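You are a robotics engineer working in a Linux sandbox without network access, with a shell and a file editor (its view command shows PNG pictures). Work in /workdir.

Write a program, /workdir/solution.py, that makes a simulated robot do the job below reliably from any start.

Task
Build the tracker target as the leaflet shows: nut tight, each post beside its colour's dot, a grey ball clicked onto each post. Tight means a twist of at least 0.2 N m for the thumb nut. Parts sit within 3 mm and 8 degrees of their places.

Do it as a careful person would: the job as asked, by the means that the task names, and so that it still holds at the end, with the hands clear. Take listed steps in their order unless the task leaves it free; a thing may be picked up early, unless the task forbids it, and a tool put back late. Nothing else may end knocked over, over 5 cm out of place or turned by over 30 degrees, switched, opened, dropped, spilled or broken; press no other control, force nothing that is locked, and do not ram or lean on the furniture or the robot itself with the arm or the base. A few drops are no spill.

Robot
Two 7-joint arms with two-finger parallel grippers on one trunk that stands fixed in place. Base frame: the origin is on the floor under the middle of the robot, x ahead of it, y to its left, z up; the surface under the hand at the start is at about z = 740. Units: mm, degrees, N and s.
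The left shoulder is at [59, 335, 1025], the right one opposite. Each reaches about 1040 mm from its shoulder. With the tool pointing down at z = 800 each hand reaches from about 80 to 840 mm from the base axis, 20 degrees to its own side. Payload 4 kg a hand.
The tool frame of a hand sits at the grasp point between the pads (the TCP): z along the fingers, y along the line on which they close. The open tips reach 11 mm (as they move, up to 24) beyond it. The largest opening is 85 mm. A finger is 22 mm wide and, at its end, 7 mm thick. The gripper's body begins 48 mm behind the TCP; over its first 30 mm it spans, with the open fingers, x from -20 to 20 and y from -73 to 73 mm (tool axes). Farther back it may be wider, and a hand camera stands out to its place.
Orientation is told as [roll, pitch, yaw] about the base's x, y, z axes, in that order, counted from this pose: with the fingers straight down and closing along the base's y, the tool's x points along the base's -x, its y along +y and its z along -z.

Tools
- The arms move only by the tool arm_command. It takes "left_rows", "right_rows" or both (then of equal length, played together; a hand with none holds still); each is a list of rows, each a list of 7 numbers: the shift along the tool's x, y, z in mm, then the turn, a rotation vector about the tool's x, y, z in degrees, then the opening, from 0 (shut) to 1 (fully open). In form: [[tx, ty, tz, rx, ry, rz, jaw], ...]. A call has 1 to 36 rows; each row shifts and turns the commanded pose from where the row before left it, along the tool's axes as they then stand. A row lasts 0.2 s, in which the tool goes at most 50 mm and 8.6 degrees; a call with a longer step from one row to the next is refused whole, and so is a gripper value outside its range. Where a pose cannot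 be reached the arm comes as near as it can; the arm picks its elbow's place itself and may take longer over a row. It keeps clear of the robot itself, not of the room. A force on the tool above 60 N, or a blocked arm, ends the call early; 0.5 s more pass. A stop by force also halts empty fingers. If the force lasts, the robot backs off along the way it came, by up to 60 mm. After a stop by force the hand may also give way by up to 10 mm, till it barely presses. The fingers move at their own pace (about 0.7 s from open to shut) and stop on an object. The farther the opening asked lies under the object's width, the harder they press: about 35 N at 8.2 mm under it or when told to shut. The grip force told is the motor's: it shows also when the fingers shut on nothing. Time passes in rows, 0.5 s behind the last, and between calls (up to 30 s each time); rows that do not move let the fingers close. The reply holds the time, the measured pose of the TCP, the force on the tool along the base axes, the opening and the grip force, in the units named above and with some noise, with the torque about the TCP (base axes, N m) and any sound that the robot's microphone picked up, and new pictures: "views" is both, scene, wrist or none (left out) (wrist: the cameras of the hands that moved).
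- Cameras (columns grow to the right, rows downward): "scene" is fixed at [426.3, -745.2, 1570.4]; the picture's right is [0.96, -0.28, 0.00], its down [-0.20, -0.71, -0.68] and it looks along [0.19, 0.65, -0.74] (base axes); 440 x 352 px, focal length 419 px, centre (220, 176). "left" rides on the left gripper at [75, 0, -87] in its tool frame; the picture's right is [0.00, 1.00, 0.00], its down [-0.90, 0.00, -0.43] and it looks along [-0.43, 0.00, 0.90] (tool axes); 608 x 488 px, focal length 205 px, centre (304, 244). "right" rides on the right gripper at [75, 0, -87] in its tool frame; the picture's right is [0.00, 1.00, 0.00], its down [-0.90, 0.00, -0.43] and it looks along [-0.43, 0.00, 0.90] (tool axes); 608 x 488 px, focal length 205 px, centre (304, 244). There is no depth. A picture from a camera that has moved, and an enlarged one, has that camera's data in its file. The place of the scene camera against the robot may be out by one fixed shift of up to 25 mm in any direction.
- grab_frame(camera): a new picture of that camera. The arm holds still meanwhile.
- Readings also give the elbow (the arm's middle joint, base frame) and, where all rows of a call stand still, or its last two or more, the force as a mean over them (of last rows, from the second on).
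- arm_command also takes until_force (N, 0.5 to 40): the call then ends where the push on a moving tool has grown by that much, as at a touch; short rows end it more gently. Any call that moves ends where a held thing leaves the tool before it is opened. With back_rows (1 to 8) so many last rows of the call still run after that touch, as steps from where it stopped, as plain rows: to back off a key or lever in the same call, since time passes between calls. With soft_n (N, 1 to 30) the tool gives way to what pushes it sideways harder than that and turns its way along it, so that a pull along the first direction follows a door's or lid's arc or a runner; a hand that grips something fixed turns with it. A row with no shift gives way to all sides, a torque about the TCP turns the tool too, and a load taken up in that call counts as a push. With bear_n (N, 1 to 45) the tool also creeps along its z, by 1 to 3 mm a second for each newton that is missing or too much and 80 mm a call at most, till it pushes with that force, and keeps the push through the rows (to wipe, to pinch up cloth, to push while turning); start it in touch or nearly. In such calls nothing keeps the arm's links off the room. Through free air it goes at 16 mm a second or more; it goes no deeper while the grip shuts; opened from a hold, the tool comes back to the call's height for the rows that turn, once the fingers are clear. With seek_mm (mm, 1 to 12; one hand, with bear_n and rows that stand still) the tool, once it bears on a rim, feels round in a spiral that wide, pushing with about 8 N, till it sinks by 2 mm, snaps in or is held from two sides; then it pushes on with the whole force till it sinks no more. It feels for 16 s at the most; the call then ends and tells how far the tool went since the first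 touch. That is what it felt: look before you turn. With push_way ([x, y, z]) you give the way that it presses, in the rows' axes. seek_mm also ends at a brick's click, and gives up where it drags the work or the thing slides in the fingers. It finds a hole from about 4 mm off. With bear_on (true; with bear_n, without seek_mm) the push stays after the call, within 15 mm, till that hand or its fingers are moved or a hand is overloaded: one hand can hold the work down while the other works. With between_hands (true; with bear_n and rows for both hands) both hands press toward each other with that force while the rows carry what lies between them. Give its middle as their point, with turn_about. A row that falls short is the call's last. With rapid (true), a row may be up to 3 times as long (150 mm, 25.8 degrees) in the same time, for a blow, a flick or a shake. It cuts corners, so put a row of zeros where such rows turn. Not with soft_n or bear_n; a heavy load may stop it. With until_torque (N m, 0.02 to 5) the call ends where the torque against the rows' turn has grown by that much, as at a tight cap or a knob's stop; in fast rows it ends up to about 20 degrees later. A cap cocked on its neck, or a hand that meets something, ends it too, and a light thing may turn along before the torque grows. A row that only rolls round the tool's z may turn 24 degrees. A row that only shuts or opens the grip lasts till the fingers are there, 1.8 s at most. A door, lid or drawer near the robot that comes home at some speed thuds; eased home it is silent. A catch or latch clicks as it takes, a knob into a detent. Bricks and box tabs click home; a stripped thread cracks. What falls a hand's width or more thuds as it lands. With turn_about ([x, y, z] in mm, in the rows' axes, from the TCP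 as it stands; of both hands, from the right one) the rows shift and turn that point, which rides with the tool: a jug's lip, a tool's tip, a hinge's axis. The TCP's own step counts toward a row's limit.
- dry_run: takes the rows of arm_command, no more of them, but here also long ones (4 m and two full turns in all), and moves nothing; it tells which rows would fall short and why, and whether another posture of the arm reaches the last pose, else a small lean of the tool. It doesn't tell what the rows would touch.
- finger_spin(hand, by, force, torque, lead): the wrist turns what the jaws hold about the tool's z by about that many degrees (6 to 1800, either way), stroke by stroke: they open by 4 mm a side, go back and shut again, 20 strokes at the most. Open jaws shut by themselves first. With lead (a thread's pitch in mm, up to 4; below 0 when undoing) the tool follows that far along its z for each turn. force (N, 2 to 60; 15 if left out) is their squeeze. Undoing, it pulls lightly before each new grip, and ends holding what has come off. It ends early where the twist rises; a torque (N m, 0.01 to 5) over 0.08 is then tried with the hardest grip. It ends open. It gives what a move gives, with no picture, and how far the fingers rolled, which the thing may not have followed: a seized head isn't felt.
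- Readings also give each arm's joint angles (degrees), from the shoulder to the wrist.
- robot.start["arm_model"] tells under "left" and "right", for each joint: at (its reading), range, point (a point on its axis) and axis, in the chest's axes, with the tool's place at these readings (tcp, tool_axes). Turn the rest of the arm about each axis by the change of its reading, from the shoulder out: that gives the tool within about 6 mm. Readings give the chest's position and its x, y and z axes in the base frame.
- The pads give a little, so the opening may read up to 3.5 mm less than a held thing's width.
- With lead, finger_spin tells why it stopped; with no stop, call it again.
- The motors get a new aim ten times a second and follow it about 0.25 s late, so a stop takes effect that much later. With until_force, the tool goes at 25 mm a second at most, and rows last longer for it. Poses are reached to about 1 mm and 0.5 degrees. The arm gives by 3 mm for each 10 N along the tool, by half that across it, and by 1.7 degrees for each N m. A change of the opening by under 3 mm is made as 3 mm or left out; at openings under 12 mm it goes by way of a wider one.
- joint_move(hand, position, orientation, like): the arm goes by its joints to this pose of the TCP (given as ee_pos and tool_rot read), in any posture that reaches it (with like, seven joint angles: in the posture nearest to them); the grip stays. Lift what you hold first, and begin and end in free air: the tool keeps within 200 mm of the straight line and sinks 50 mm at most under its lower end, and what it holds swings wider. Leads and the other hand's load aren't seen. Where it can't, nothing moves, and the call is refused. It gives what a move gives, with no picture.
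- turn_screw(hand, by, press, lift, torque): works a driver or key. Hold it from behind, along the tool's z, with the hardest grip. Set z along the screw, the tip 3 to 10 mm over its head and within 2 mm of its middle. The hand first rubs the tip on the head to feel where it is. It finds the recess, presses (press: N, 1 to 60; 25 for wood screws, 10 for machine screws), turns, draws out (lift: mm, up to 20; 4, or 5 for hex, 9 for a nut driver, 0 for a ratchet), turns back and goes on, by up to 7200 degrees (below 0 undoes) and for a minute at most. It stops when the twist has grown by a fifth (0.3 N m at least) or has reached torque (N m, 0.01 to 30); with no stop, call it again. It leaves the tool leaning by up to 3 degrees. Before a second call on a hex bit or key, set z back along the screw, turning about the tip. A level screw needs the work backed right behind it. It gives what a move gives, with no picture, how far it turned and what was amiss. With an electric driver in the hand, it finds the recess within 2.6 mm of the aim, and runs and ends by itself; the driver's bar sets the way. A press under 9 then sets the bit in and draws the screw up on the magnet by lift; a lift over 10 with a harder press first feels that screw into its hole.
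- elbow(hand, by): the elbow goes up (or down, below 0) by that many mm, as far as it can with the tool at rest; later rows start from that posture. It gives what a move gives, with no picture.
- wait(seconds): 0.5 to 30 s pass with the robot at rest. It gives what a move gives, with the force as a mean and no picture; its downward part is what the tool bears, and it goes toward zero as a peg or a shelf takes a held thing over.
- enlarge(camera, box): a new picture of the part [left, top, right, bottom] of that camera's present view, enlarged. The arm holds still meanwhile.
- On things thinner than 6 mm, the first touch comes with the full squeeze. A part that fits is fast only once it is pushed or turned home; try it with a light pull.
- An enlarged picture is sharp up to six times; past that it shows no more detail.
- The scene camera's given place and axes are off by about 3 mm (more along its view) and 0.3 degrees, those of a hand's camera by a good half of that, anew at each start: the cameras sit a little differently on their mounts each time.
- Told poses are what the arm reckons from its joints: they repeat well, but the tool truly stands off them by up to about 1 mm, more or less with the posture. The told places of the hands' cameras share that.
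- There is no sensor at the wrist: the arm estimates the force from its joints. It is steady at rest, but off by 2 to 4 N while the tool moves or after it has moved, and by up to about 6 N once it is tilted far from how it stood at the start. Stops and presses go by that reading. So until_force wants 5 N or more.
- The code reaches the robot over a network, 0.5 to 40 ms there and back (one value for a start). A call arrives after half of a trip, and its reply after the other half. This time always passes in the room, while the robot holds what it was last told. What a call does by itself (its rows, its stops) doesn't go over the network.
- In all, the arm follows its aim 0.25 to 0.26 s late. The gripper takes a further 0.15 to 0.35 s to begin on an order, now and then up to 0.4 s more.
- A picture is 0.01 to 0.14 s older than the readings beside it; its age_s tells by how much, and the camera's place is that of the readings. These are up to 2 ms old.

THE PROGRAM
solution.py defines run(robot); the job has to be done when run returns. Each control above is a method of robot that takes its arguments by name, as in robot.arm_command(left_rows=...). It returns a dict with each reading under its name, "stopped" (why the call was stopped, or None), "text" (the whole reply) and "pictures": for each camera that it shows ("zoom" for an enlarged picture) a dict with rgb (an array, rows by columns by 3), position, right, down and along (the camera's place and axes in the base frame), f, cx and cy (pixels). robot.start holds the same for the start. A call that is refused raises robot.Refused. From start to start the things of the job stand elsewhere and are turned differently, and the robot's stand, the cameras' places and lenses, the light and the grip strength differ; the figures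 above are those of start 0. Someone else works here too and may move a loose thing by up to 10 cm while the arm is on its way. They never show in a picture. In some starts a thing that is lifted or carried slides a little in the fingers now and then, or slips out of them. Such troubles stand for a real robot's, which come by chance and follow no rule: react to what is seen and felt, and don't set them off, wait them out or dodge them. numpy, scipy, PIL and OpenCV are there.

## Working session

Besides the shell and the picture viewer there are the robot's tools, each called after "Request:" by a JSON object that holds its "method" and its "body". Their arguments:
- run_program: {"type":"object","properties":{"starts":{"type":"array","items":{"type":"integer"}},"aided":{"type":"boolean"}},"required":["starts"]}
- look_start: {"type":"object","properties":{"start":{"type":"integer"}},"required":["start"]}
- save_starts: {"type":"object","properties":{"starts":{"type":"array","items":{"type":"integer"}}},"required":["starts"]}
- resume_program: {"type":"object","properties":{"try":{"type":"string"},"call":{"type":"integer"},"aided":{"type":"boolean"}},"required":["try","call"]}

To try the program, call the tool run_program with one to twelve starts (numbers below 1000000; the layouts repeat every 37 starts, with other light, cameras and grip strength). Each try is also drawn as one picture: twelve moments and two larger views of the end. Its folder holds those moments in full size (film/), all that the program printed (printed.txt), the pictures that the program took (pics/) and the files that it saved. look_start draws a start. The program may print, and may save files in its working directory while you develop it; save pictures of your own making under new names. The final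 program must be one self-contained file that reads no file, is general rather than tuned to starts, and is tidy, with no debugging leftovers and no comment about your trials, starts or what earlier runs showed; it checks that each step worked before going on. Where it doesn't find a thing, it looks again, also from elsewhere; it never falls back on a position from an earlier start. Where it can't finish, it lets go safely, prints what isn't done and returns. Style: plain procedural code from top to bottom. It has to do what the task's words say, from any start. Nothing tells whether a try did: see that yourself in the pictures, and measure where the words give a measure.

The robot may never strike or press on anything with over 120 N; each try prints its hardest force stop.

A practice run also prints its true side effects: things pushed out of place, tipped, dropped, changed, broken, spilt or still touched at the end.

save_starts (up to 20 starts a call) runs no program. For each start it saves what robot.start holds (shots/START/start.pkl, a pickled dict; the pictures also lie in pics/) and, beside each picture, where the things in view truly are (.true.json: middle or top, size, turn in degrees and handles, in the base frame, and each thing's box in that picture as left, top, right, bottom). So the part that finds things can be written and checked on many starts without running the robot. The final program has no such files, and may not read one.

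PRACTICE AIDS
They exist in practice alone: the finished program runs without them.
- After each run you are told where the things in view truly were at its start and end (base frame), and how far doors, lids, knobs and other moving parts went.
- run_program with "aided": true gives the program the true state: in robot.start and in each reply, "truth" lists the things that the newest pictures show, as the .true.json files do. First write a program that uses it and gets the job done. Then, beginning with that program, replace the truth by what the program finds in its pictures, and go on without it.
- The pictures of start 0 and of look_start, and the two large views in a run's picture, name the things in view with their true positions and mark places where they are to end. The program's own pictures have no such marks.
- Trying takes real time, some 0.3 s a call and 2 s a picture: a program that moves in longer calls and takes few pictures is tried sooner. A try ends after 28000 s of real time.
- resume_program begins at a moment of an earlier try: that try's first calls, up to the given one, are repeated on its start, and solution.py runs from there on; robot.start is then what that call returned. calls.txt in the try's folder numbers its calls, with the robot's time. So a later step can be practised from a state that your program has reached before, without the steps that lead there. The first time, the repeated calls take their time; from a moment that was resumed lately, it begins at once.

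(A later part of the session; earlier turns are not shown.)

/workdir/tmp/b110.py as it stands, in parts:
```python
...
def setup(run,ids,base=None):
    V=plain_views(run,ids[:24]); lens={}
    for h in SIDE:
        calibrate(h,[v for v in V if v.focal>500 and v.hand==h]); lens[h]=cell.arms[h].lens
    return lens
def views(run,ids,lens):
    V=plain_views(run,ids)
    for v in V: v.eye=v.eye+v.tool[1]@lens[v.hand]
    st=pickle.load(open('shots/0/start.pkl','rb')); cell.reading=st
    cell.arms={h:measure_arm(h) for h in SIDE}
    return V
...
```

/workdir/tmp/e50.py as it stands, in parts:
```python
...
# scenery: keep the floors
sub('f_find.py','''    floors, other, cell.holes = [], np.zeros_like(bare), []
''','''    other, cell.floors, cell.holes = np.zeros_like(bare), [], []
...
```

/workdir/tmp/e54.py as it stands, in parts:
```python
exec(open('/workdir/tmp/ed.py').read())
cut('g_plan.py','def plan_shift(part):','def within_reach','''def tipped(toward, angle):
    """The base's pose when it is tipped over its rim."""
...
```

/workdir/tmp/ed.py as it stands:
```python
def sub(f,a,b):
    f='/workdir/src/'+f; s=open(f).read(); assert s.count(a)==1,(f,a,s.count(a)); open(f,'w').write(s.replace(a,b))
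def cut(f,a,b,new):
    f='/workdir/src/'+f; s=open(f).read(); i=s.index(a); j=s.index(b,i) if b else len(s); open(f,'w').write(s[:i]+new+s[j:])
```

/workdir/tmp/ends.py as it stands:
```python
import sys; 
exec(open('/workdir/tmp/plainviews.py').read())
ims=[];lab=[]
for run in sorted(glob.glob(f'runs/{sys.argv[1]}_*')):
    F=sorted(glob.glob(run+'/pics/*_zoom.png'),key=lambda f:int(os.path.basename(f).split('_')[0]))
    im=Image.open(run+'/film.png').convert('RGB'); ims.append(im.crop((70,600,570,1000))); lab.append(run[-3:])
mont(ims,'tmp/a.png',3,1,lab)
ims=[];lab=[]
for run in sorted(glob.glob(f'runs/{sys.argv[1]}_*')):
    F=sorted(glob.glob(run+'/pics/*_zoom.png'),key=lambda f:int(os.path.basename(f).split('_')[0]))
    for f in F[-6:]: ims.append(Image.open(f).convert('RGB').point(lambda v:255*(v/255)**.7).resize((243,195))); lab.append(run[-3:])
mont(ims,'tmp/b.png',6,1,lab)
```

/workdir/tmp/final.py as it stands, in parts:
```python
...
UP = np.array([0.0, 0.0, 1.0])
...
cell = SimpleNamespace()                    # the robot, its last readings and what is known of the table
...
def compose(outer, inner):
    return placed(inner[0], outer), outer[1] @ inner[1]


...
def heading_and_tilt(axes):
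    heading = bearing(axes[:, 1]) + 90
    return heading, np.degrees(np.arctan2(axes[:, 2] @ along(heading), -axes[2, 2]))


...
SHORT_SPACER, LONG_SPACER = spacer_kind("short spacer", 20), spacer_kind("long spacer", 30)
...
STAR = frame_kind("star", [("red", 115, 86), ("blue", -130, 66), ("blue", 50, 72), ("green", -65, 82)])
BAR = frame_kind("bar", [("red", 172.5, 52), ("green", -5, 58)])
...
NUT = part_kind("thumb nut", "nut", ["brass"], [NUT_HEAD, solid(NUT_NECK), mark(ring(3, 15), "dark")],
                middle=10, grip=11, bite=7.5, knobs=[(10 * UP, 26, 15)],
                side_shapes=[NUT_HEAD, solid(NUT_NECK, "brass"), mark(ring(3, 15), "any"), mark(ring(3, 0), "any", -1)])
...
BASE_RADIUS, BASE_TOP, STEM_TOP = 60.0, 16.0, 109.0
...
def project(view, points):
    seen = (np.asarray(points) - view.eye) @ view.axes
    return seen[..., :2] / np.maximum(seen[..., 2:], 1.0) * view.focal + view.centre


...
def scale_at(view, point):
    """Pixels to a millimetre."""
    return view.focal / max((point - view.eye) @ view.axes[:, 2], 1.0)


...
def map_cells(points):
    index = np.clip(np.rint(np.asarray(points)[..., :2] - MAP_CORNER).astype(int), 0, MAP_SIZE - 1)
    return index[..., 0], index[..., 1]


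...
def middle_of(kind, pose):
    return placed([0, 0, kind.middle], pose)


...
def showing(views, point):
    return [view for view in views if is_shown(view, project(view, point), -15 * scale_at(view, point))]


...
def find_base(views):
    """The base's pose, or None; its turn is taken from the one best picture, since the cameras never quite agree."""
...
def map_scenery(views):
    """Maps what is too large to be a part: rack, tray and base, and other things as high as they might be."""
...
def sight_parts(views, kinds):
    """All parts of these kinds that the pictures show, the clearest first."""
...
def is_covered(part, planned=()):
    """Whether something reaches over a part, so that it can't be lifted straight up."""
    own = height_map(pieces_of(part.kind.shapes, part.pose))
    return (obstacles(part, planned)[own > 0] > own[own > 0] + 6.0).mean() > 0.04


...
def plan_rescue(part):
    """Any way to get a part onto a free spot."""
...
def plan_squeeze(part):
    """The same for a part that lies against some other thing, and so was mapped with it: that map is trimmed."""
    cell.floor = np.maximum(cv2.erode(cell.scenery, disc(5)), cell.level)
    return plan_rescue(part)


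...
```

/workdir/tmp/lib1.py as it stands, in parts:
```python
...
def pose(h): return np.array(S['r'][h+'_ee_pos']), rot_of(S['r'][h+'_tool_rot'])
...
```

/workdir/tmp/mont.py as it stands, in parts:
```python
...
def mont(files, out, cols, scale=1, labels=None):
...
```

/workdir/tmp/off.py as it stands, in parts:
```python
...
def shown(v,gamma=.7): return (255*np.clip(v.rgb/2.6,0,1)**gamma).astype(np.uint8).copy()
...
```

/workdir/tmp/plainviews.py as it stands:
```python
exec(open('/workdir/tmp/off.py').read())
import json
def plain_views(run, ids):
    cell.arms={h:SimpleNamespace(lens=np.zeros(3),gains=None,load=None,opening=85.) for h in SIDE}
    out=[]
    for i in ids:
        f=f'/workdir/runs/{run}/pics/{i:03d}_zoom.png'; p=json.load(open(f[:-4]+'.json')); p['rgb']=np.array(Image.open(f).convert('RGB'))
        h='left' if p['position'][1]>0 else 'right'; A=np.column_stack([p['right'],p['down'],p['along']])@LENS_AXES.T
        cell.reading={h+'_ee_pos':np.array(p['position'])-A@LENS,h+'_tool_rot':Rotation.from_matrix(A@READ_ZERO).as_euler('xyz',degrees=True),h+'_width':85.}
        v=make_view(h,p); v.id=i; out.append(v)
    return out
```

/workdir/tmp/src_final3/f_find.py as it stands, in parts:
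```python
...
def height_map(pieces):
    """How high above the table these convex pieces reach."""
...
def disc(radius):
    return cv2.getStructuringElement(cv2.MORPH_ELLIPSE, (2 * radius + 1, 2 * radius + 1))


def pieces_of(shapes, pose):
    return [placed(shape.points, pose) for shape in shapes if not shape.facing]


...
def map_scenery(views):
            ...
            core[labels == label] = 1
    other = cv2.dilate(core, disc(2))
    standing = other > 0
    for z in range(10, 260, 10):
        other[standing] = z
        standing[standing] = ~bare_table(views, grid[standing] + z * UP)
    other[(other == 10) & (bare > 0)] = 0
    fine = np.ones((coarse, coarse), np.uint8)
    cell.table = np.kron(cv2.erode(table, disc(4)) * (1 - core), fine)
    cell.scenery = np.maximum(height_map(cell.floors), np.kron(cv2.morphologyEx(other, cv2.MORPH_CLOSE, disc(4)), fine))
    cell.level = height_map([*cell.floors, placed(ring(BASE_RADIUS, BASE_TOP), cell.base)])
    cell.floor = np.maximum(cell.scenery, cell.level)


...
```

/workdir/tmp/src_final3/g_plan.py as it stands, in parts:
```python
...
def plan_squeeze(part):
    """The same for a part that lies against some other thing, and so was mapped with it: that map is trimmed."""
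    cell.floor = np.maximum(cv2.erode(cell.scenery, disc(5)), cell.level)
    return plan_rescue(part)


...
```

View /workdir/tmp/b.png

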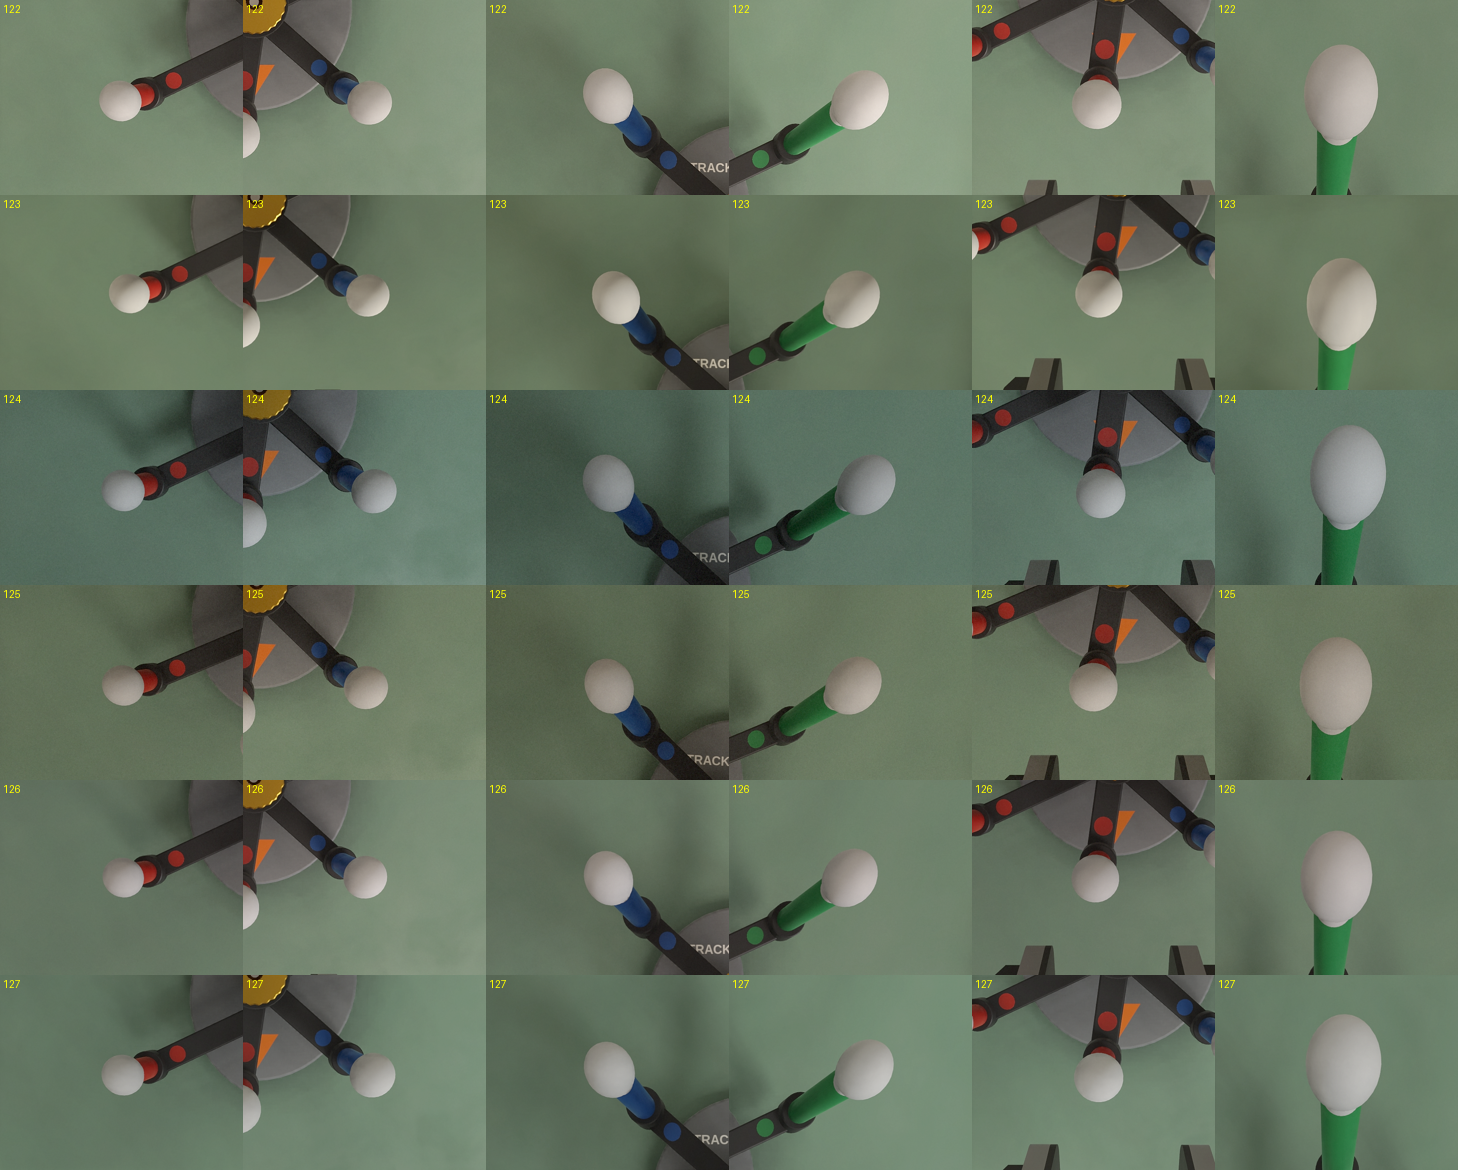

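View /workdir/tmp/a.png

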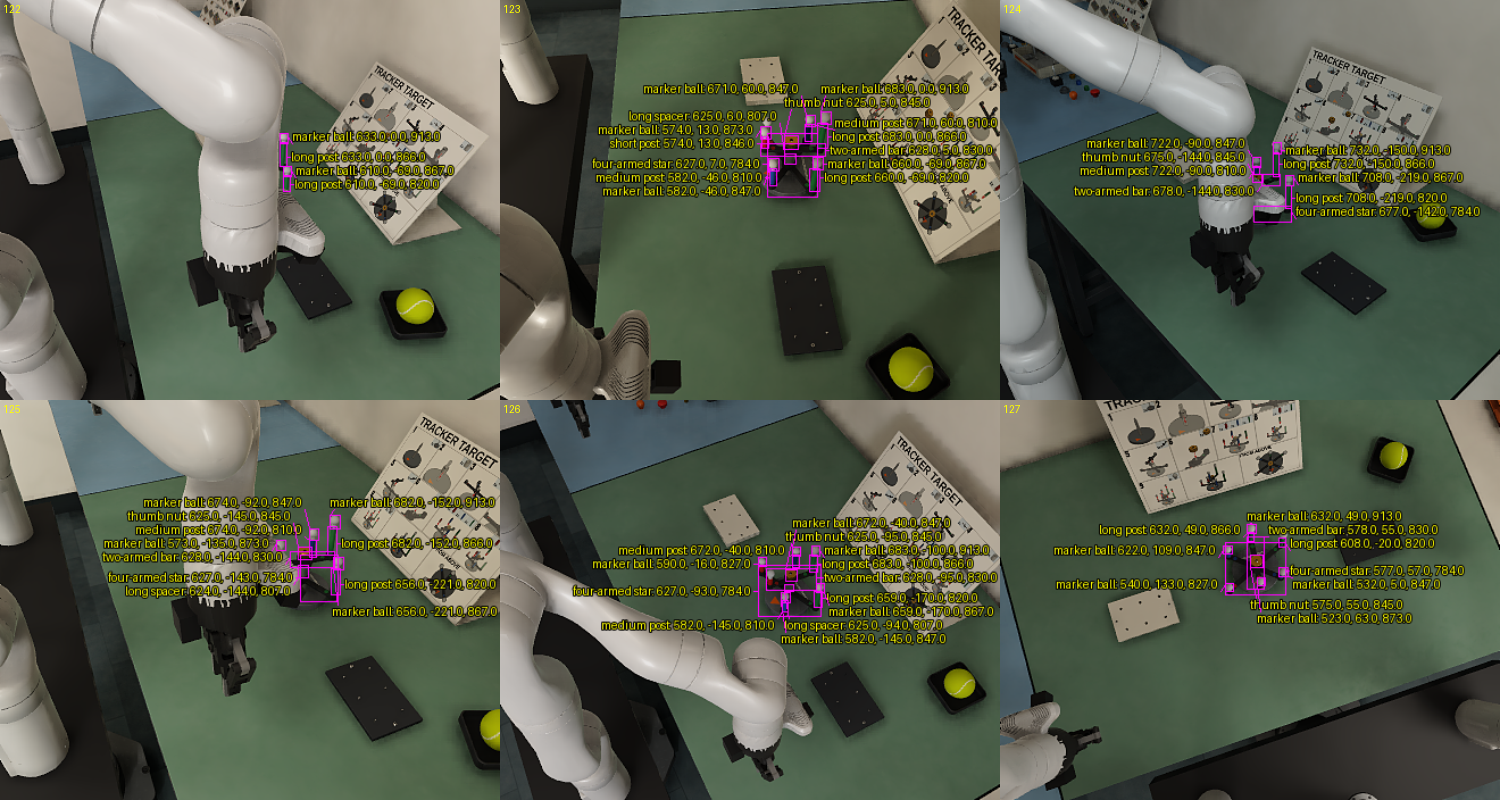

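Request:
{"method": "run_program", "body": {"starts": [140,141,147,148]}}

```text
start 140: the program ran to its end; ended at 1399 s after 595 calls; force stops 0; side effects: none; picture: runs/062_start140/film.png
truly, at the start (base frame, mm): short spacer middle [783.0, 487.0, 750.0], turned 136.0 degrees; four-armed star middle [843.0, 299.0, 748.0], turned 121.0 degrees; long spacer middle [473.0, -234.0, 755.0], turned 116.0 degrees; two-armed bar middle [759.0, -165.0, 748.0], turned 8.0 degrees; long post middle [637.0, 405.0, 784.0], turned -90.0 degrees; medium post middle [583.0, 355.0, 774.0], turned -90.0 degrees; short post middle [574.0, 178.0, 760.0], turned -142.0 degrees; medium post middle [637.0, 355.0, 774.0], turned -90.0 degrees; long post middle [637.0, 305.0, 784.0], turned -90.0 degrees; short post middle [553.0, 411.0, 760.0], turned -79.0 degrees; thumb nut middle [586.0, -120.0, 747.0], turned -57.0 degrees; marker ball middle [452.0, -182.0, 752.0], turned 112.0 degrees; marker ball middle [598.0, -236.0, 760.0], turned 119.0 degrees; marker ball middle [564.0, -313.0, 760.0], turned 28.0 degrees; marker ball middle [658.0, -193.0, 760.0], turned -177.0 degrees; marker ball middle [695.0, -151.0, 752.0], turned 32.0 degrees
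truly, at the end (base frame, mm): short spacer middle [625.0, 55.0, 766.0], turned 94.0 degrees; four-armed star middle [627.0, 58.0, 784.0], turned -93.0 degrees; two-armed bar middle [628.0, 56.0, 830.0], turned -93.0 degrees; long post middle [656.0, -20.0, 820.0], turned -123.0 degrees; medium post middle [580.0, 8.0, 810.0], turned -123.0 degrees; short post middle [592.0, 136.0, 800.0], turned -145.0 degrees; medium post middle [674.0, 109.0, 810.0], turned -152.0 degrees; long post middle [682.0, 48.0, 866.0], turned -109.0 degrees; short post middle [574.0, 65.0, 846.0], turned -112.0 degrees; thumb nut middle [625.0, 56.0, 845.0], turned -89.0 degrees; marker ball middle [682.0, 48.0, 913.0], turned 153.0 degrees; marker ball middle [574.0, 65.0, 873.0], turned 147.0 degrees; marker ball middle [580.0, 8.0, 847.0], turned 55.0 degrees; marker ball middle [592.0, 136.0, 827.0], turned -150.0 degrees; marker ball middle [674.0, 109.0, 847.0], turned 60.0 degrees; marker ball middle [656.0, -20.0, 867.0], turned 76.0 degrees
short spacer on the stem: the fingers closed to 0.0 mm instead of on the short spacer
The tracker target is built.

start 141: the program ran to its end; ended at 3008 s after 1191 calls; force stops 0; side effects: none; picture: runs/062_start141/film.png
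truly, at the start (base frame, mm): short spacer middle [449.0, 32.0, 750.0], turned 157.0 degrees; four-armed star middle [706.0, 335.0, 748.0], turned -83.0 degrees; long spacer middle [531.0, -169.0, 755.0], turned 139.0 degrees; two-armed bar middle [770.0, -287.0, 748.0], turned 78.0 degrees; long post middle [587.0, 305.0, 784.0], turned -90.0 degrees; medium post middle [533.0, 255.0, 774.0], turned -90.0 degrees; short post middle [590.0, 98.0, 760.0], turned -62.0 degrees; medium post middle [587.0, 255.0, 774.0], turned -90.0 degrees; long post middle [587.0, 205.0, 784.0], turned -90.0 degrees; short post middle [387.0, 295.0, 760.0], turned 123.0 degrees; thumb nut middle [457.0, -57.0, 747.0], turned 41.0 degrees; marker ball middle [609.0, -173.0, 752.0], turned 45.0 degrees; marker ball middle [542.0, -343.0, 760.0], turned -100.0 degrees; marker ball middle [407.0, -367.0, 752.0], turned 64.0 degrees; marker ball middle [582.0, -302.0, 760.0], turned -82.0 degrees; marker ball middle [587.0, -345.0, 760.0], turned -90.0 degrees
truly, at the end (base frame, mm): short spacer middle [576.0, -45.0, 766.0], turned 158.0 degrees; four-armed star middle [577.0, -43.0, 784.0], turned -87.0 degrees; long spacer middle [575.0, -46.0, 807.0], turned 140.0 degrees; two-armed bar middle [578.0, -45.0, 830.0], turned -90.0 degrees; long post middle [587.0, 305.0, 784.0], turned -90.0 degrees; medium post middle [533.0, 255.0, 774.0], turned -90.0 degrees; short post middle [590.0, 98.0, 760.0], turned -62.0 degrees; medium post middle [587.0, 255.0, 774.0], turned -90.0 degrees; long post middle [587.0, 205.0, 784.0], turned -90.0 degrees; short post middle [387.0, 295.0, 760.0], turned 123.0 degrees; thumb nut middle [772.0, 44.0, 747.0], turned 91.0 degrees; marker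 ball middle [609.0, -173.0, 752.0], turned 45.0 degrees; marker ball middle [542.0, -343.0, 760.0], turned -100.0 degrees; marker ball middle [407.0, -367.0, 752.0], turned 64.0 degrees; marker ball middle [582.0, -302.0, 760.0], turned -82.0 degrees; marker ball middle [587.0, -345.0, 760.0], turned -90.0 degrees
thumb nut tight: the nut doesn't come tight
thumb nut tight: neither hand can get at the thumb nut
thumb nut tight: neither hand can get at the thumb nut
thumb nut tight: neither hand can get at the thumb nut
thumb nut tight: neither hand can get at the thumb nut
thumb nut tight: neither hand can get at the thumb nut
thumb nut tight: neither hand can get at the thumb nut
thumb nut tight: neither hand can get at the thumb nut
thumb nut tight: neither hand can get at the thumb nut
thumb nut tight: neither hand can get at the thumb nut
thumb nut tight: neither hand can get at the thumb nut
thumb nut tight: neither hand can get at the thumb nut
thumb nut tight: neither hand can get at the thumb nut
thumb nut tight: neither hand can get at the thumb nut
thumb nut tight: neither hand can get at the thumb nut
thumb nut tight: neither hand can get at the thumb nut
Not done: thumb nut tight; red post on the star; blue post on the star; blue post on the star; green post on the star; red post on the bar; green post on the bar; ball on the red post on the star; ball on the blue post on the star; ball on the blue post on the star; ball on the green post on the star; ball on the red post on the bar; ball on the green post on the bar

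start 147: the program ran to its end; ended at 1408 s after 621 calls; force stops 0; side effects: none; picture: runs/062_start147/film.png
truly, at the start (base frame, mm): short spacer middle [532.0, 90.0, 750.0], turned -111.0 degrees; four-armed star middle [755.0, 375.0, 748.0], turned 60.0 degrees; long spacer middle [693.0, -112.0, 755.0], turned 70.0 degrees; two-armed bar middle [771.0, 75.0, 748.0], turned -102.0 degrees; long post middle [637.0, 355.0, 784.0], turned -90.0 degrees; medium post middle [583.0, 305.0, 774.0], turned -90.0 degrees; short post middle [598.0, 212.0, 760.0], turned -135.0 degrees; medium post middle [637.0, 305.0, 774.0], turned -90.0 degrees; long post middle [637.0, 255.0, 784.0], turned -90.0 degrees; short post middle [515.0, 238.0, 760.0], turned -20.0 degrees; thumb nut middle [713.0, -186.0, 747.0], turned -127.0 degrees; marker ball middle [442.0, -221.0, 752.0], turned 94.0 degrees; marker ball middle [527.0, -302.0, 752.0], turned -85.0 degrees; marker ball middle [373.0, -331.0, 752.0], turned -32.0 degrees; marker ball middle [637.0, -245.0, 760.0], turned -90.0 degrees; marker ball middle [732.0, -310.0, 748.0], turned 25.0 degrees
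truly, at the end (base frame, mm): short spacer middle [625.0, 4.0, 766.0], turned -112.0 degrees; four-armed star middle [627.0, 7.0, 784.0], turned -91.0 degrees; long spacer middle [625.0, 4.0, 807.0], turned 113.0 degrees; two-armed bar middle [628.0, 6.0, 830.0], turned -90.0 degrees; long post middle [658.0, -70.0, 820.0], turned -121.0 degrees; medium post middle [582.0, -45.0, 810.0], turned -121.0 degrees; short post middle [573.0, 12.0, 846.0], turned -76.0 degrees; medium post middle [672.0, 60.0, 810.0], turned -76.0 degrees; long post middle [683.0, 0.0, 866.0], turned -105.0 degrees; short post middle [590.0, 84.0, 800.0], turned -36.0 degrees; thumb nut middle [625.0, 5.0, 845.0], turned -143.0 degrees; marker ball middle [672.0, 60.0, 847.0], turned 124.0 degrees; marker ball middle [658.0, -70.0, 867.0], turned -56.0 degrees; marker ball middle [573.0, 12.0, 873.0], turned -2.0 degrees; marker ball middle [590.0, 84.0, 827.0], turned -61.0 degrees; marker ball middle [683.0, 0.0, 913.0], turned -17.0 degrees
The tracker target is built.

start 148: the program ran to its end; ended at 1220 s after 530 calls; force stops 0; side effects: none; picture: runs/062_start148/film.png
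truly, at the start (base frame, mm): short spacer middle [600.0, 195.0, 750.0], turned -64.0 degrees; four-armed star middle [869.0, 205.0, 748.0], turned 9.0 degrees; long spacer middle [599.0, -123.0, 755.0], turned 125.0 degrees; two-armed bar middle [824.0, -42.0, 748.0], turned 178.0 degrees; long post middle [737.0, 255.0, 784.0], turned -90.0 degrees; medium post middle [683.0, 205.0, 774.0], turned -90.0 degrees; short post middle [585.0, 86.0, 760.0], turned -7.0 degrees; medium post middle [737.0, 205.0, 774.0], turned -90.0 degrees; long post middle [737.0, 155.0, 784.0], turned -90.0 degrees; short post middle [520.0, 331.0, 760.0], turned 151.0 degrees; thumb nut middle [798.0, -198.0, 747.0], turned 132.0 degrees; marker ball middle [637.0, -204.0, 752.0], turned 83.0 degrees; marker ball middle [537.0, -338.0, 752.0], turned -130.0 degrees; marker ball middle [715.0, -412.0, 760.0], turned -172.0 degrees; marker ball middle [693.0, -199.0, 752.0], turned -55.0 degrees; marker ball middle [659.0, -268.0, 752.0], turned -74.0 degrees
truly, at the end (base frame, mm): short spacer middle [725.0, -94.0, 766.0], turned -79.0 degrees; four-armed star middle [727.0, -93.0, 784.0], turned -90.0 degrees; long spacer middle [726.0, -95.0, 807.0], turned 111.0 degrees; two-armed bar middle [728.0, -94.0, 830.0], turned -90.0 degrees; long post middle [759.0, -169.0, 820.0], turned -121.0 degrees; medium post middle [772.0, -40.0, 810.0], turned -105.0 degrees; short post middle [689.0, -17.0, 800.0], turned -22.0 degrees; medium post middle [682.0, -145.0, 810.0], turned -134.0 degrees; long post middle [783.0, -100.0, 866.0], turned -106.0 degrees; short post middle [674.0, -87.0, 846.0], turned 150.0 degrees; thumb nut middle [725.0, -95.0, 845.0], turned 136.0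 degrees; marker ball middle [682.0, -145.0, 847.0], turned 85.0 degrees; marker ball middle [674.0, -87.0, 873.0], turned -116.0 degrees; marker ball middle [772.0, -40.0, 847.0], turned -170.0 degrees; marker ball middle [689.0, -17.0, 827.0], turned -71.0 degrees; marker ball middle [759.0, -169.0, 867.0], turned -60.0 degrees
The tracker target is built.
```

```bash
cd /workdir; python tmp/ends.py 062; md5sum solution.py
```

```text
05a5bed653699f0d4d94b9b436d7fca6  solution.py
```

```bash
cd /workdir; r=runs/062_start141; grep -n finger_spin $r/calls.txt | awk '{printf "%s %s; ", $1,$2}'; echo; python - <<'E'
exec(open('/workdir/tmp/plainviews.py').read())
run='062_start141'
L=[l.split() for l in open(f'runs/{run}/calls.txt') if l.strip()]
first=next(i for i,l in enumerate(L) if l[-1]=='finger_spin')
print('; '.join(' '.join(l) for l in L[first-22:first+2]))
ids=sorted(int(os.path.basename(f).split('_')[0]) for f in glob.glob(f'runs/{run}/pics/*_zoom.png'))
n=sum(l[-1]=='enlarge' for l in L[:first])
sel=ids[n-6:n+2]
ims=[Image.open(f'runs/{run}/pics/{i:03d}_zoom.png').convert('RGB').point(lambda v:255*(v/255)**.7) for i in sel]
mont(ims,'tmp/a.png',4,.6,sel)
E
```

```text
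153:153 336.8; 200:200 458.0; 226:226 518.2; 248:248 573.4; 274:274 637.8; 296:296 691.0; 318:318 745.9; 340:340 800.9; 362:362 853.6; 384:384 906.1; 406:406 959.4; 428:428 1013.4; 450:450 1066.5; 472:472 1120.9; 498:498 1183.1; 
131 280.1 s arm_command; 132 281.2 s arm_command; 133 282.9 s arm_command; 134 283.0 s enlarge; 135 288.7 s arm_command; 136 292.8 s arm_command; 137 292.9 s enlarge; 138 292.9 s enlarge; 139 294.4 s arm_command; 140 295.5 s arm_command; 141 296.6 s arm_command; 142 298.9 s arm_command; 143 301.4 s arm_command; 144 302.8 s arm_command; 145 304.7 s arm_command; 146 308.3 s arm_command; 147 308.3 s enlarge; 148 308.5 s enlarge; 149 309.7 s arm_command; 150 311.2 s arm_command; 151 312.4 s arm_command; 152 314.1 s arm_command; 153 336.8 s finger_spin; 154 339.1 s arm_command
```

View /workdir/tmp/a.png

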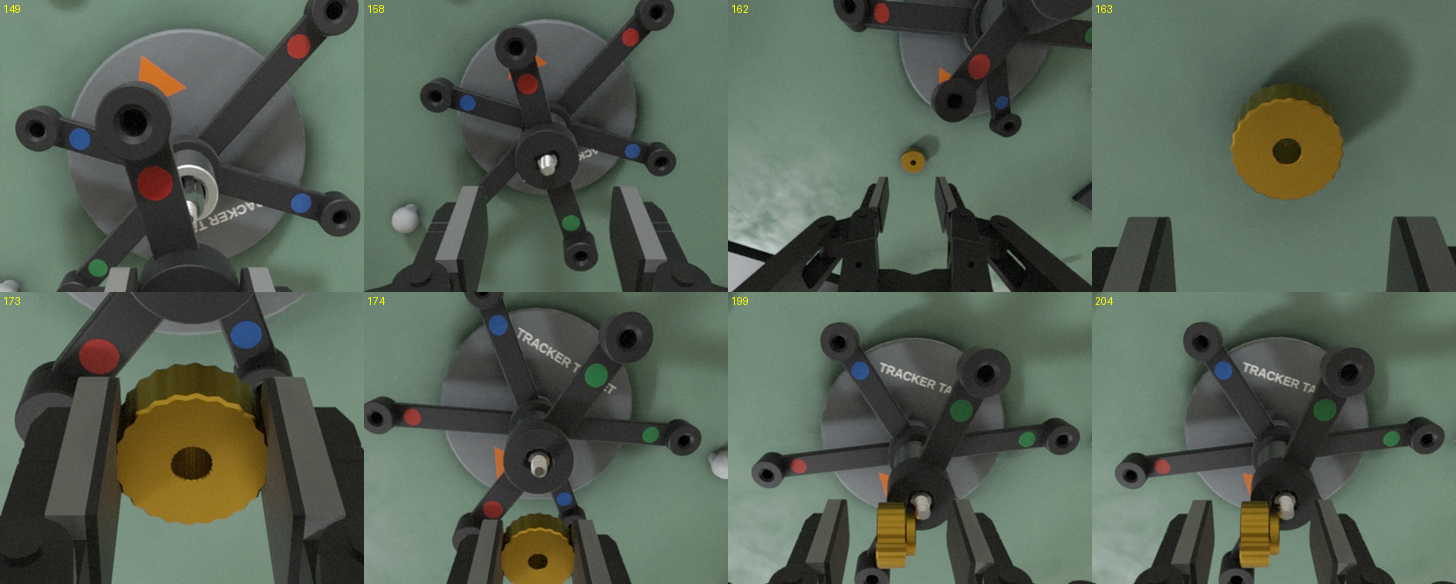

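View /workdir/runs/062_start141/film.png

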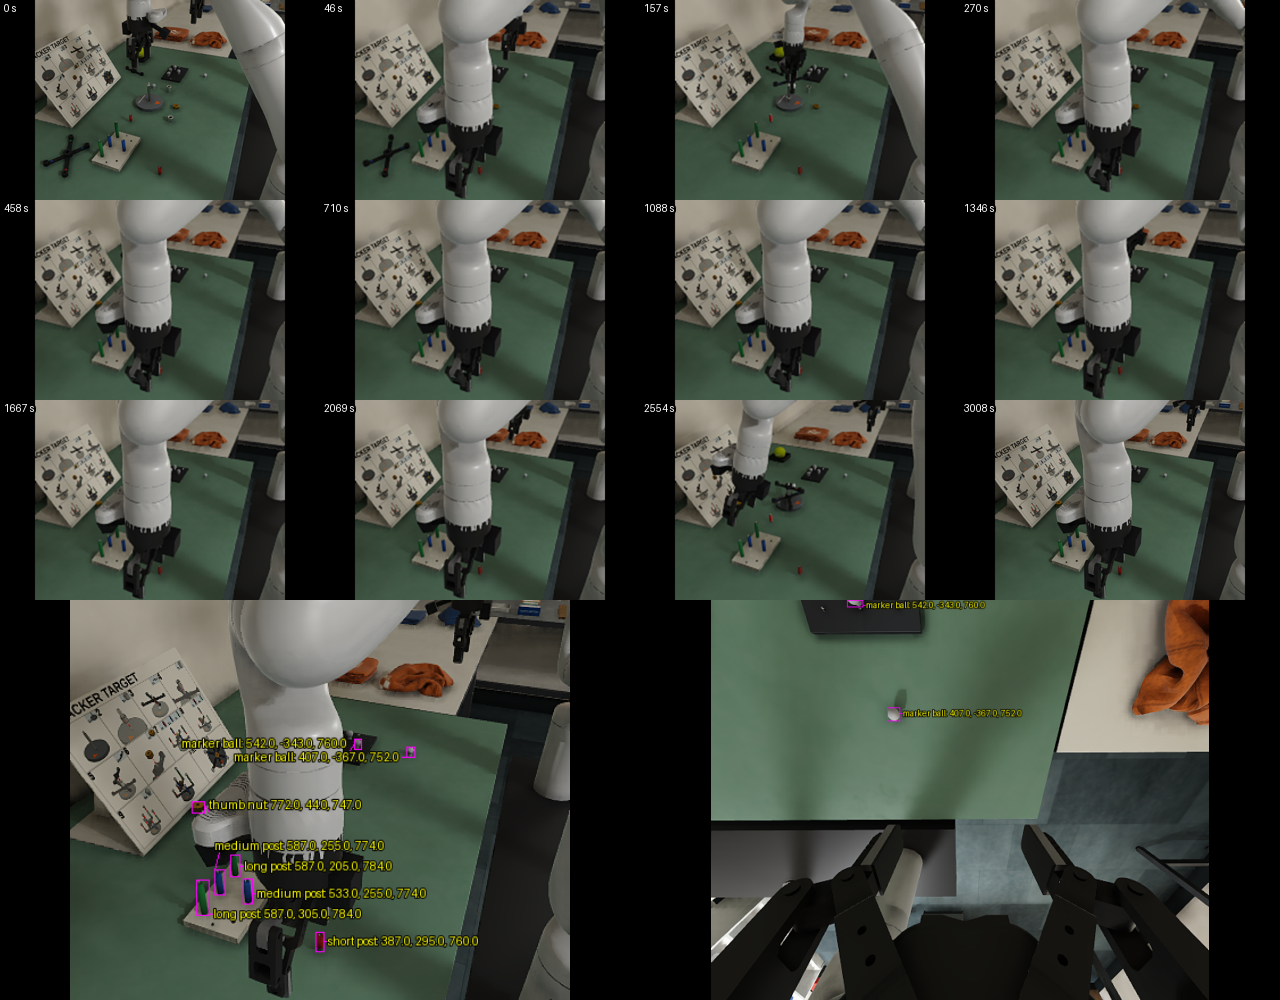

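```bash
cd /workdir; for r in runs/06[012]_*; do awk -v r=$r '{d=$2-t; if($NF=="finger_spin" && n++<3) printf "%s %.1f (prev %.1f); ", substr(r,10), d, p; p=d; t=$2}' $r/calls.txt; done; echo; grep -h -B3 -A1 -m1 " finge " runs/04[34]*/log.txt | grep -E "^(over|down)|finge" | cut -c1-330 | head -24; cat > tmp/b141.py <<'E'
exec(open('/workdir/tmp/b110.py').read().split("if __name__")[0])
run='062_start141'
ids=sorted(int(os.path.basename(f).split('_')[0]) for f in glob.glob(f'runs/{run}/pics/*_zoom.png'))
lens=setup(run,ids)
A=views(run,ids[-62:],lens)
P=np.array([772,44,748.])
WW=[v for v in A if 380<v.focal<400]
for W in (WW[-54:-36],WW[-36:-18],WW[-18:]):
    cell.base=find_base(W); cell.home=cell.base[0]; map_scenery(W); cell.lost={}
    cell.parts=[]; z=BASE_TOP
    for k in (SHORT_SPACER,STAR,LONG_SPACER,BAR):
        cell.parts.append(SimpleNamespace(kind=k,pose=compose(cell.base,(z*UP,np.eye(3))),built=True)); z+=k.height
    S=sight_parts(W,[NUT])
    for s in S: log(s.kind.name,s.share,middle_of(s.kind,s.pose),s.pose[1][:,2])
    nut=SimpleNamespace(kind=NUT,pose=S[0].pose,built=False); cell.parts.append(nut)
    i,j=map_cells(P)
    if W[0] is WW[-18]: print(cell.floor[i-16:i+33:4,j-32:j+33:8])
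    log(is_covered(nut),plan_rescue(nut).cost,plan_squeeze(nut).cost,is_covered(nut))
ims=[]
for v in showing(W,P):
    u=project(v,P); im=Image.fromarray(shown(v,.6)); r=80*scale_at(v,P)
    ims.append(im.crop([int(x) for x in (*(u-r),*(u+r))]).resize((400,400),Image.LANCZOS))
mont(ims[:6],'tmp/a.png',3,1,list(range(6)))
E
python tmp/b141.py 2>&1 | cut -c1-200
```

```text
start116 62.2 (prev 2.0); start116 59.4 (prev 62.2); start116 62.6 (prev 59.4); start117 62.9 (prev 2.2); start117 73.6 (prev 62.9); start117 49.3 (prev 73.6); start118 62.7 (prev 2.1); start118 59.8 (prev 62.7); start118 63.7 (prev 59.8); start119 63.2 (prev 2.1); start119 60.1 (prev 63.2); start119 63.5 (prev 60.1); start120 63.0 (prev 2.1); start120 59.3 (prev 63.0); start120 63.1 (prev 59.3); start121 62.8 (prev 2.1); start121 59.7 (prev 62.8); start121 63.1 (prev 59.7); start122 63.3 (prev 2.1); start122 72.6 (prev 63.3); start122 58.2 (prev 72.6); start123 63.7 (prev 1.8); start123 59.5 (prev 63.7); start123 59.5 (prev 59.5); start124 63.1 (prev 2.1); start124 59.9 (prev 63.1); start124 63.5 (prev 59.9); start125 63.1 (prev 1.8); start125 72.4 (prev 63.1); start125 63.1 (prev 72.4); start126 64.1 (prev 2.1); start126 59.5 (prev 64.1); start126 62.1 (prev 59.5); start127 62.9 (prev 2.1); start127 72.8 (prev 62.9); start127 50.6 (prev 72.8); start140 63.2 (prev 2.1); start140 71.5 (prev 63.2); start140 49.4 (prev 71.5); start141 22.7 (prev 1.7); start141 22.4 (prev 2.3); start141 2.6 (prev 2.5); start147 62.7 (prev 2.2); start147 72.0 (prev 62.7); start147 49.7 (prev 72.0); start148 61.6 (prev 2.3); start148 72.7 (prev 61.6); start148 51.3 (prev 72.7); 
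over [0.21, -0.18, 14.67]
down [0.28, -0.04, 5.67]
  224 finge r 514.3 [622.9, 4.5, 870.6] -149.7 -5.2 F [-0.2, -1.3, 0.3] w 38.4 0.1 [44, 54, 33, 58, -29, 68, -164] {'by': 1500, 'force': 15, 'torque': 0.2, 'lead': 0.75} ['fingers rolled: 900.0', 'strokes: 6']
  225 finge r 573.7 [622.9, 5.1, 869.8] -149.7 -5.3 F [-3.3, -0.2, -0.9] w 37.6 0.1 [45, 54, 33, 58, -28, 68, -165] {'by': 1500, 'force': 15, 'torque': 0.2, 'lead': 0.75} ['fingers rolled: 720.0', 'strokes: 5']
over [0.14, -0.29, 14.18]
down [0.01, -0.14, 5.38]
  171 finge r 402.0 [624.2, 4.5, 869.8] -131.0 -0.5 F [-1.4, -0.3, 0.5] w 38.4 0.1 [39, 56, 24, 50, -20, 75, -152] {'by': 1500, 'force': 15, 'torque': 0.2, 'lead': 0.75} ['fingers rolled: 880.0', 'strokes: 6']
  172 finge r 473.9 [624.2, 4.8, 866.8] -141.5 -0.0 F [-3.2, 0.5, 0.1] w 36.4 0.1 [41, 57, 29, 49, -23, 77, -161] {'by': 1500, 'force': 15, 'torque': 0.2, 'lead': 0.75} ['fingers rolled: 910.0', 'strokes: 6']
over [0.37, -0.34, 14.62]
down [-0.03, -0.04, 4.62]
  188 finge l 406.9 [574.7, 4.6, 869.1] 139.9 -0.9 F [0.4, 3.3, 1.1] w 38.4 0.0 [12, 57, -47, 63, 39, 73, 165] {'by': 1500, 'force': 15, 'torque': 0.2, 'lead': 0.75} ['fingers rolled: 910.0', 'strokes: 6']
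  189 finge l 479.4 [574.2, 4.7, 867.7] 149.3 -0.6 F [-1.2, 3.1, 0.9] w 38.0 0.0 [13, 56, -44, 63, 36, 72, 157] {'by': 1500, 'force': 15, 'torque': 0.2, 'lead': 0.75} ['fingers rolled: 890.0', 'strokes: 6']
over [-0.46, 0.1, 14.83]
down [-0.36, 0.1, 5.53]
  191 finge r 429.3 [724.5, -94.6, 869.3] -146.5 -2.0 F [1.5, -0.7, -1.4] w 36.4 0.1 [24, 64, 21, 31, -18, 83, -160] {'by': 1500, 'force': 15, 'torque': 0.2, 'lead': 0.75} ['fingers rolled: 880.0', 'strokes: 6']
  192 finge r 488.6 [724.4, -94.8, 868.2] -146.6 -1.4 F [1.4, -1.0, -1.9] w 37.2 0.1 [24, 65, 21, 29, -18, 85, -160] {'by': 1500, 'force': 15, 'torque': 0.2, 'lead': 0.75} ['fingers rolled: 720.0', 'strokes: 5']
over [0.03, 0.25, 14.5]
down [0.09, 0.73, 5.21]
  225 finge r 508.4 [572.9, -92.5, 869.4] -169.3 -0.7 F [-0.2, -0.3, -0.8] w 36.5 0.1 [46, 47, 41, 77, -31, 66, -171] {'by': 1500, 'force': 15, 'torque': 0.2, 'lead': 0.75} ['fingers rolled: 920.0', 'strokes: 6']
  226 finge r 580.6 [572.1, -92.1, 868.0] -169.9 -1.1 F [-0.4, -0.3, -0.1] w 36.5 0.1 [47, 47, 42, 77, -32, 65, -171] {'by': 1500, 'force': 15, 'torque': 0.2, 'lead': 0.75} ['fingers rolled: 900.0', 'strokes: 6']
over [-0.01, -0.39, 14.24]
down [0.09, 0.21, 4.94]
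  197 finge r 460.0 [674.4, -44.7, 869.5] -140.4 -0.4 F [-1.8, 1.3, 1.8] w 37.1 0.0 [32, 60, 25, 40, -21, 80, -156] {'by': 1500, 'force': 15, 'torque': 0.2, 'lead': 0.75} ['fingers rolled: 890.0', 'strokes: 6']
  198 finge r 519.5 [675.0, -44.8, 867.3] -140.8 0.3 F [-0.3, 0.4, 0.5] w 36.3 0.0 [32, 61, 25, 39, -21, 82, -157] {'by': 1500, 'force': 15, 'torque': 0.2, 'lead': 0.75} ['fingers rolled: 720.0', 'strokes: 5']
base 0.83
thumb nut 0.79 [770.59, 46.04, 750.0] [0.0, 0.0, 1.0]
True inf inf True
base 0.83
thumb nut 0.83 [769.95, 45.5, 750.0] [0.0, 0.0, 1.0]
True inf inf True
base 0.85
thumb nut 0.79 [770.55, 45.88, 750.0] [0.0, 0.0, 1.0]
[[  0   0   0   0   0   0   0   0   0]
 [  0   0   0   0   0   0   0   0   0]
 [  0   0   0   0 130   0   0   0   0]
 [  0   0   0 250 130  20   0   0   0]
 [  0   0  10 250 250 250   0   0   0]
 [  0   0 250 250 250 250 250 250   0]
 [  0 250 250 250 250 250 250 250 250]
 [250 250 250 250 250 250 250 250 250]
 [250 250 250 250 250 250 250 250 250]
 [250 250 250 250 250 250 250 250 250]
 [250 250 250 250 250 250 250 250 250]
 [250 250 250 250 250 250 250 250 250]
 [250 250 250 250 250 250 250 250 250]]
True inf inf True
```

View /workdir/tmp/a.png

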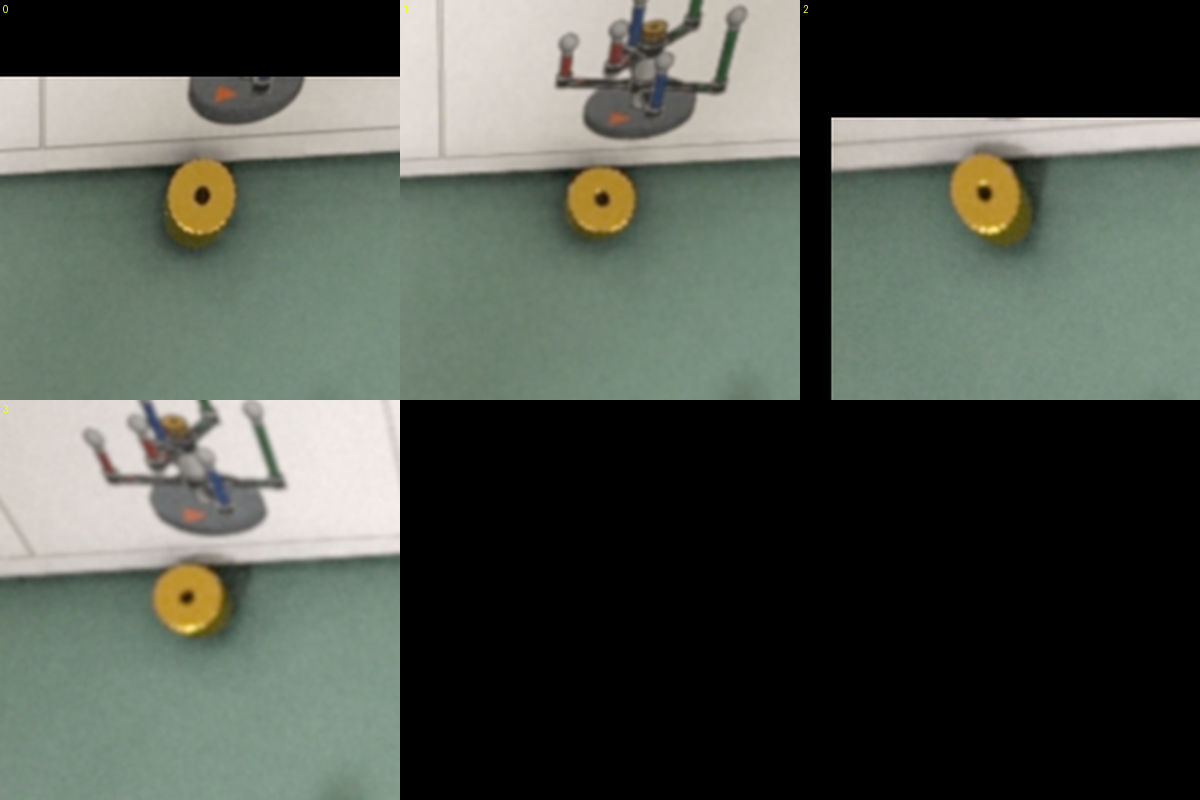

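```bash
cd /workdir; python - <<'E'
exec(open('tmp/ed.py').read())
sub('f_find.py','''    cell.table = np.kron(''','''    cell.bare = np.kron(bare, fine) > 0
    cell.table = np.kron(''')
cut('g_plan.py','    cell.floor = np.maximum(cv2.erode(cell.scenery, disc(5))','    return plan_rescue(part)','''    own = cv2.dilate(height_map(pieces_of(part.kind.shapes, part.pose)), disc(3)) > 0
    cell.floor = np.maximum(cv2.erode(cell.scenery * ~(cell.bare | own), disc(5)), cell.level)
''')
E
cat >> tmp/b141.py <<'E'
m=plan_squeeze(nut); log(m.cost,m.hand,m.width,np.array(heading_and_tilt(nut.pose[1]@m.grip[1])),compose(nut.pose,m.grip)[0])
E
python tmp/b141.py 2>&1 | cut -c1-200 | grep -v "250 250 250 250 250 250 250 250 250"; python tmp/b110.py | tail -2; grep -h -A4 -E "finge.*STOP" runs/04[34]*/log.txt | grep -E "^ +[0-9]+ arm" | awk '{for(i=1;i<=NF;i++) if($i=="w" && $(i+1)<30) printf "%s/%s ", $(i+1),$(i+2)}'; echo
cat > solution.py <<'E'
from PIL import Image
def run(robot):
    s = robot.start
    for h in ('left', 'right'): print(h, s[h + '_ee_pos'], s[h + '_tool_rot'], s[h + '_force'], s[h + '_width'], s[h + '_wrist_torque'])
    print(s['stopped'])
    h = min(('left', 'right'), key=lambda h: s[h + '_ee_pos'][2])
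    r = robot.enlarge(camera=h, box=[244, 200, 364, 296])
    print([t for t in r.get('truth', []) if 'nut' in t['name'] or 'bar' in t['name']])
    r = robot.finger_spin(hand=h, by=1500, force=15, torque=0.2, lead=0.75)
    print([l for l in r['text'].split('\n') if not l.startswith(('left', 'right', 'chest'))], r[h + '_ee_pos'], r[h + '_tool_rot'])
    r = robot.enlarge(camera=h, box=[244, 200, 364, 296])
    print([t for t in r.get('truth', []) if 'nut' in t['name']])
E
```

```text
base 0.83
thumb nut 0.79 [770.59, 46.04, 750.0] [0.0, 0.0, 1.0]
True inf 2.92 False
base 0.83
thumb nut 0.83 [769.95, 45.5, 750.0] [0.0, 0.0, 1.0]
True inf 1.82 False
base 0.85
thumb nut 0.79 [770.55, 45.88, 750.0] [0.0, 0.0, 1.0]
[[  0   0   0   0   0   0   0   0   0]
 [  0   0   0   0   0   0   0   0   0]
 [  0   0   0   0 130   0   0   0   0]
 [  0   0   0 250 130  20   0   0   0]
 [  0   0  10 250 250 250   0   0   0]
 [  0   0 250 250 250 250 250 250   0]
 [  0 250 250 250 250 250 250 250 250]
True inf 2.92 False
2.92 left 26 [0.0, 50.0] [759.77, 45.88, 765.65]
3.32306680673775 0.5885927677154541
right 24.5 (np.float64(13.128130020808939), np.float64(30.000000000000004)) [720.95, -311.78, 767.14]
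24.4/11.4 24.4/14.2 24.4/11.3 24.4/13.7 24.0/19.3 24.0/19.3 23.9/15.3 23.9/19.2 24.0/16.6 24.0/16.5 24.0/15.0 24.0/18.2 24.2/17.2 24.2/21.4 23.9/20.9 23.9/26.1 24.8/10.0 24.8/13.5 24.1/16.1 24.1/16.1 24.0/11.8 24.0/14.4 
```

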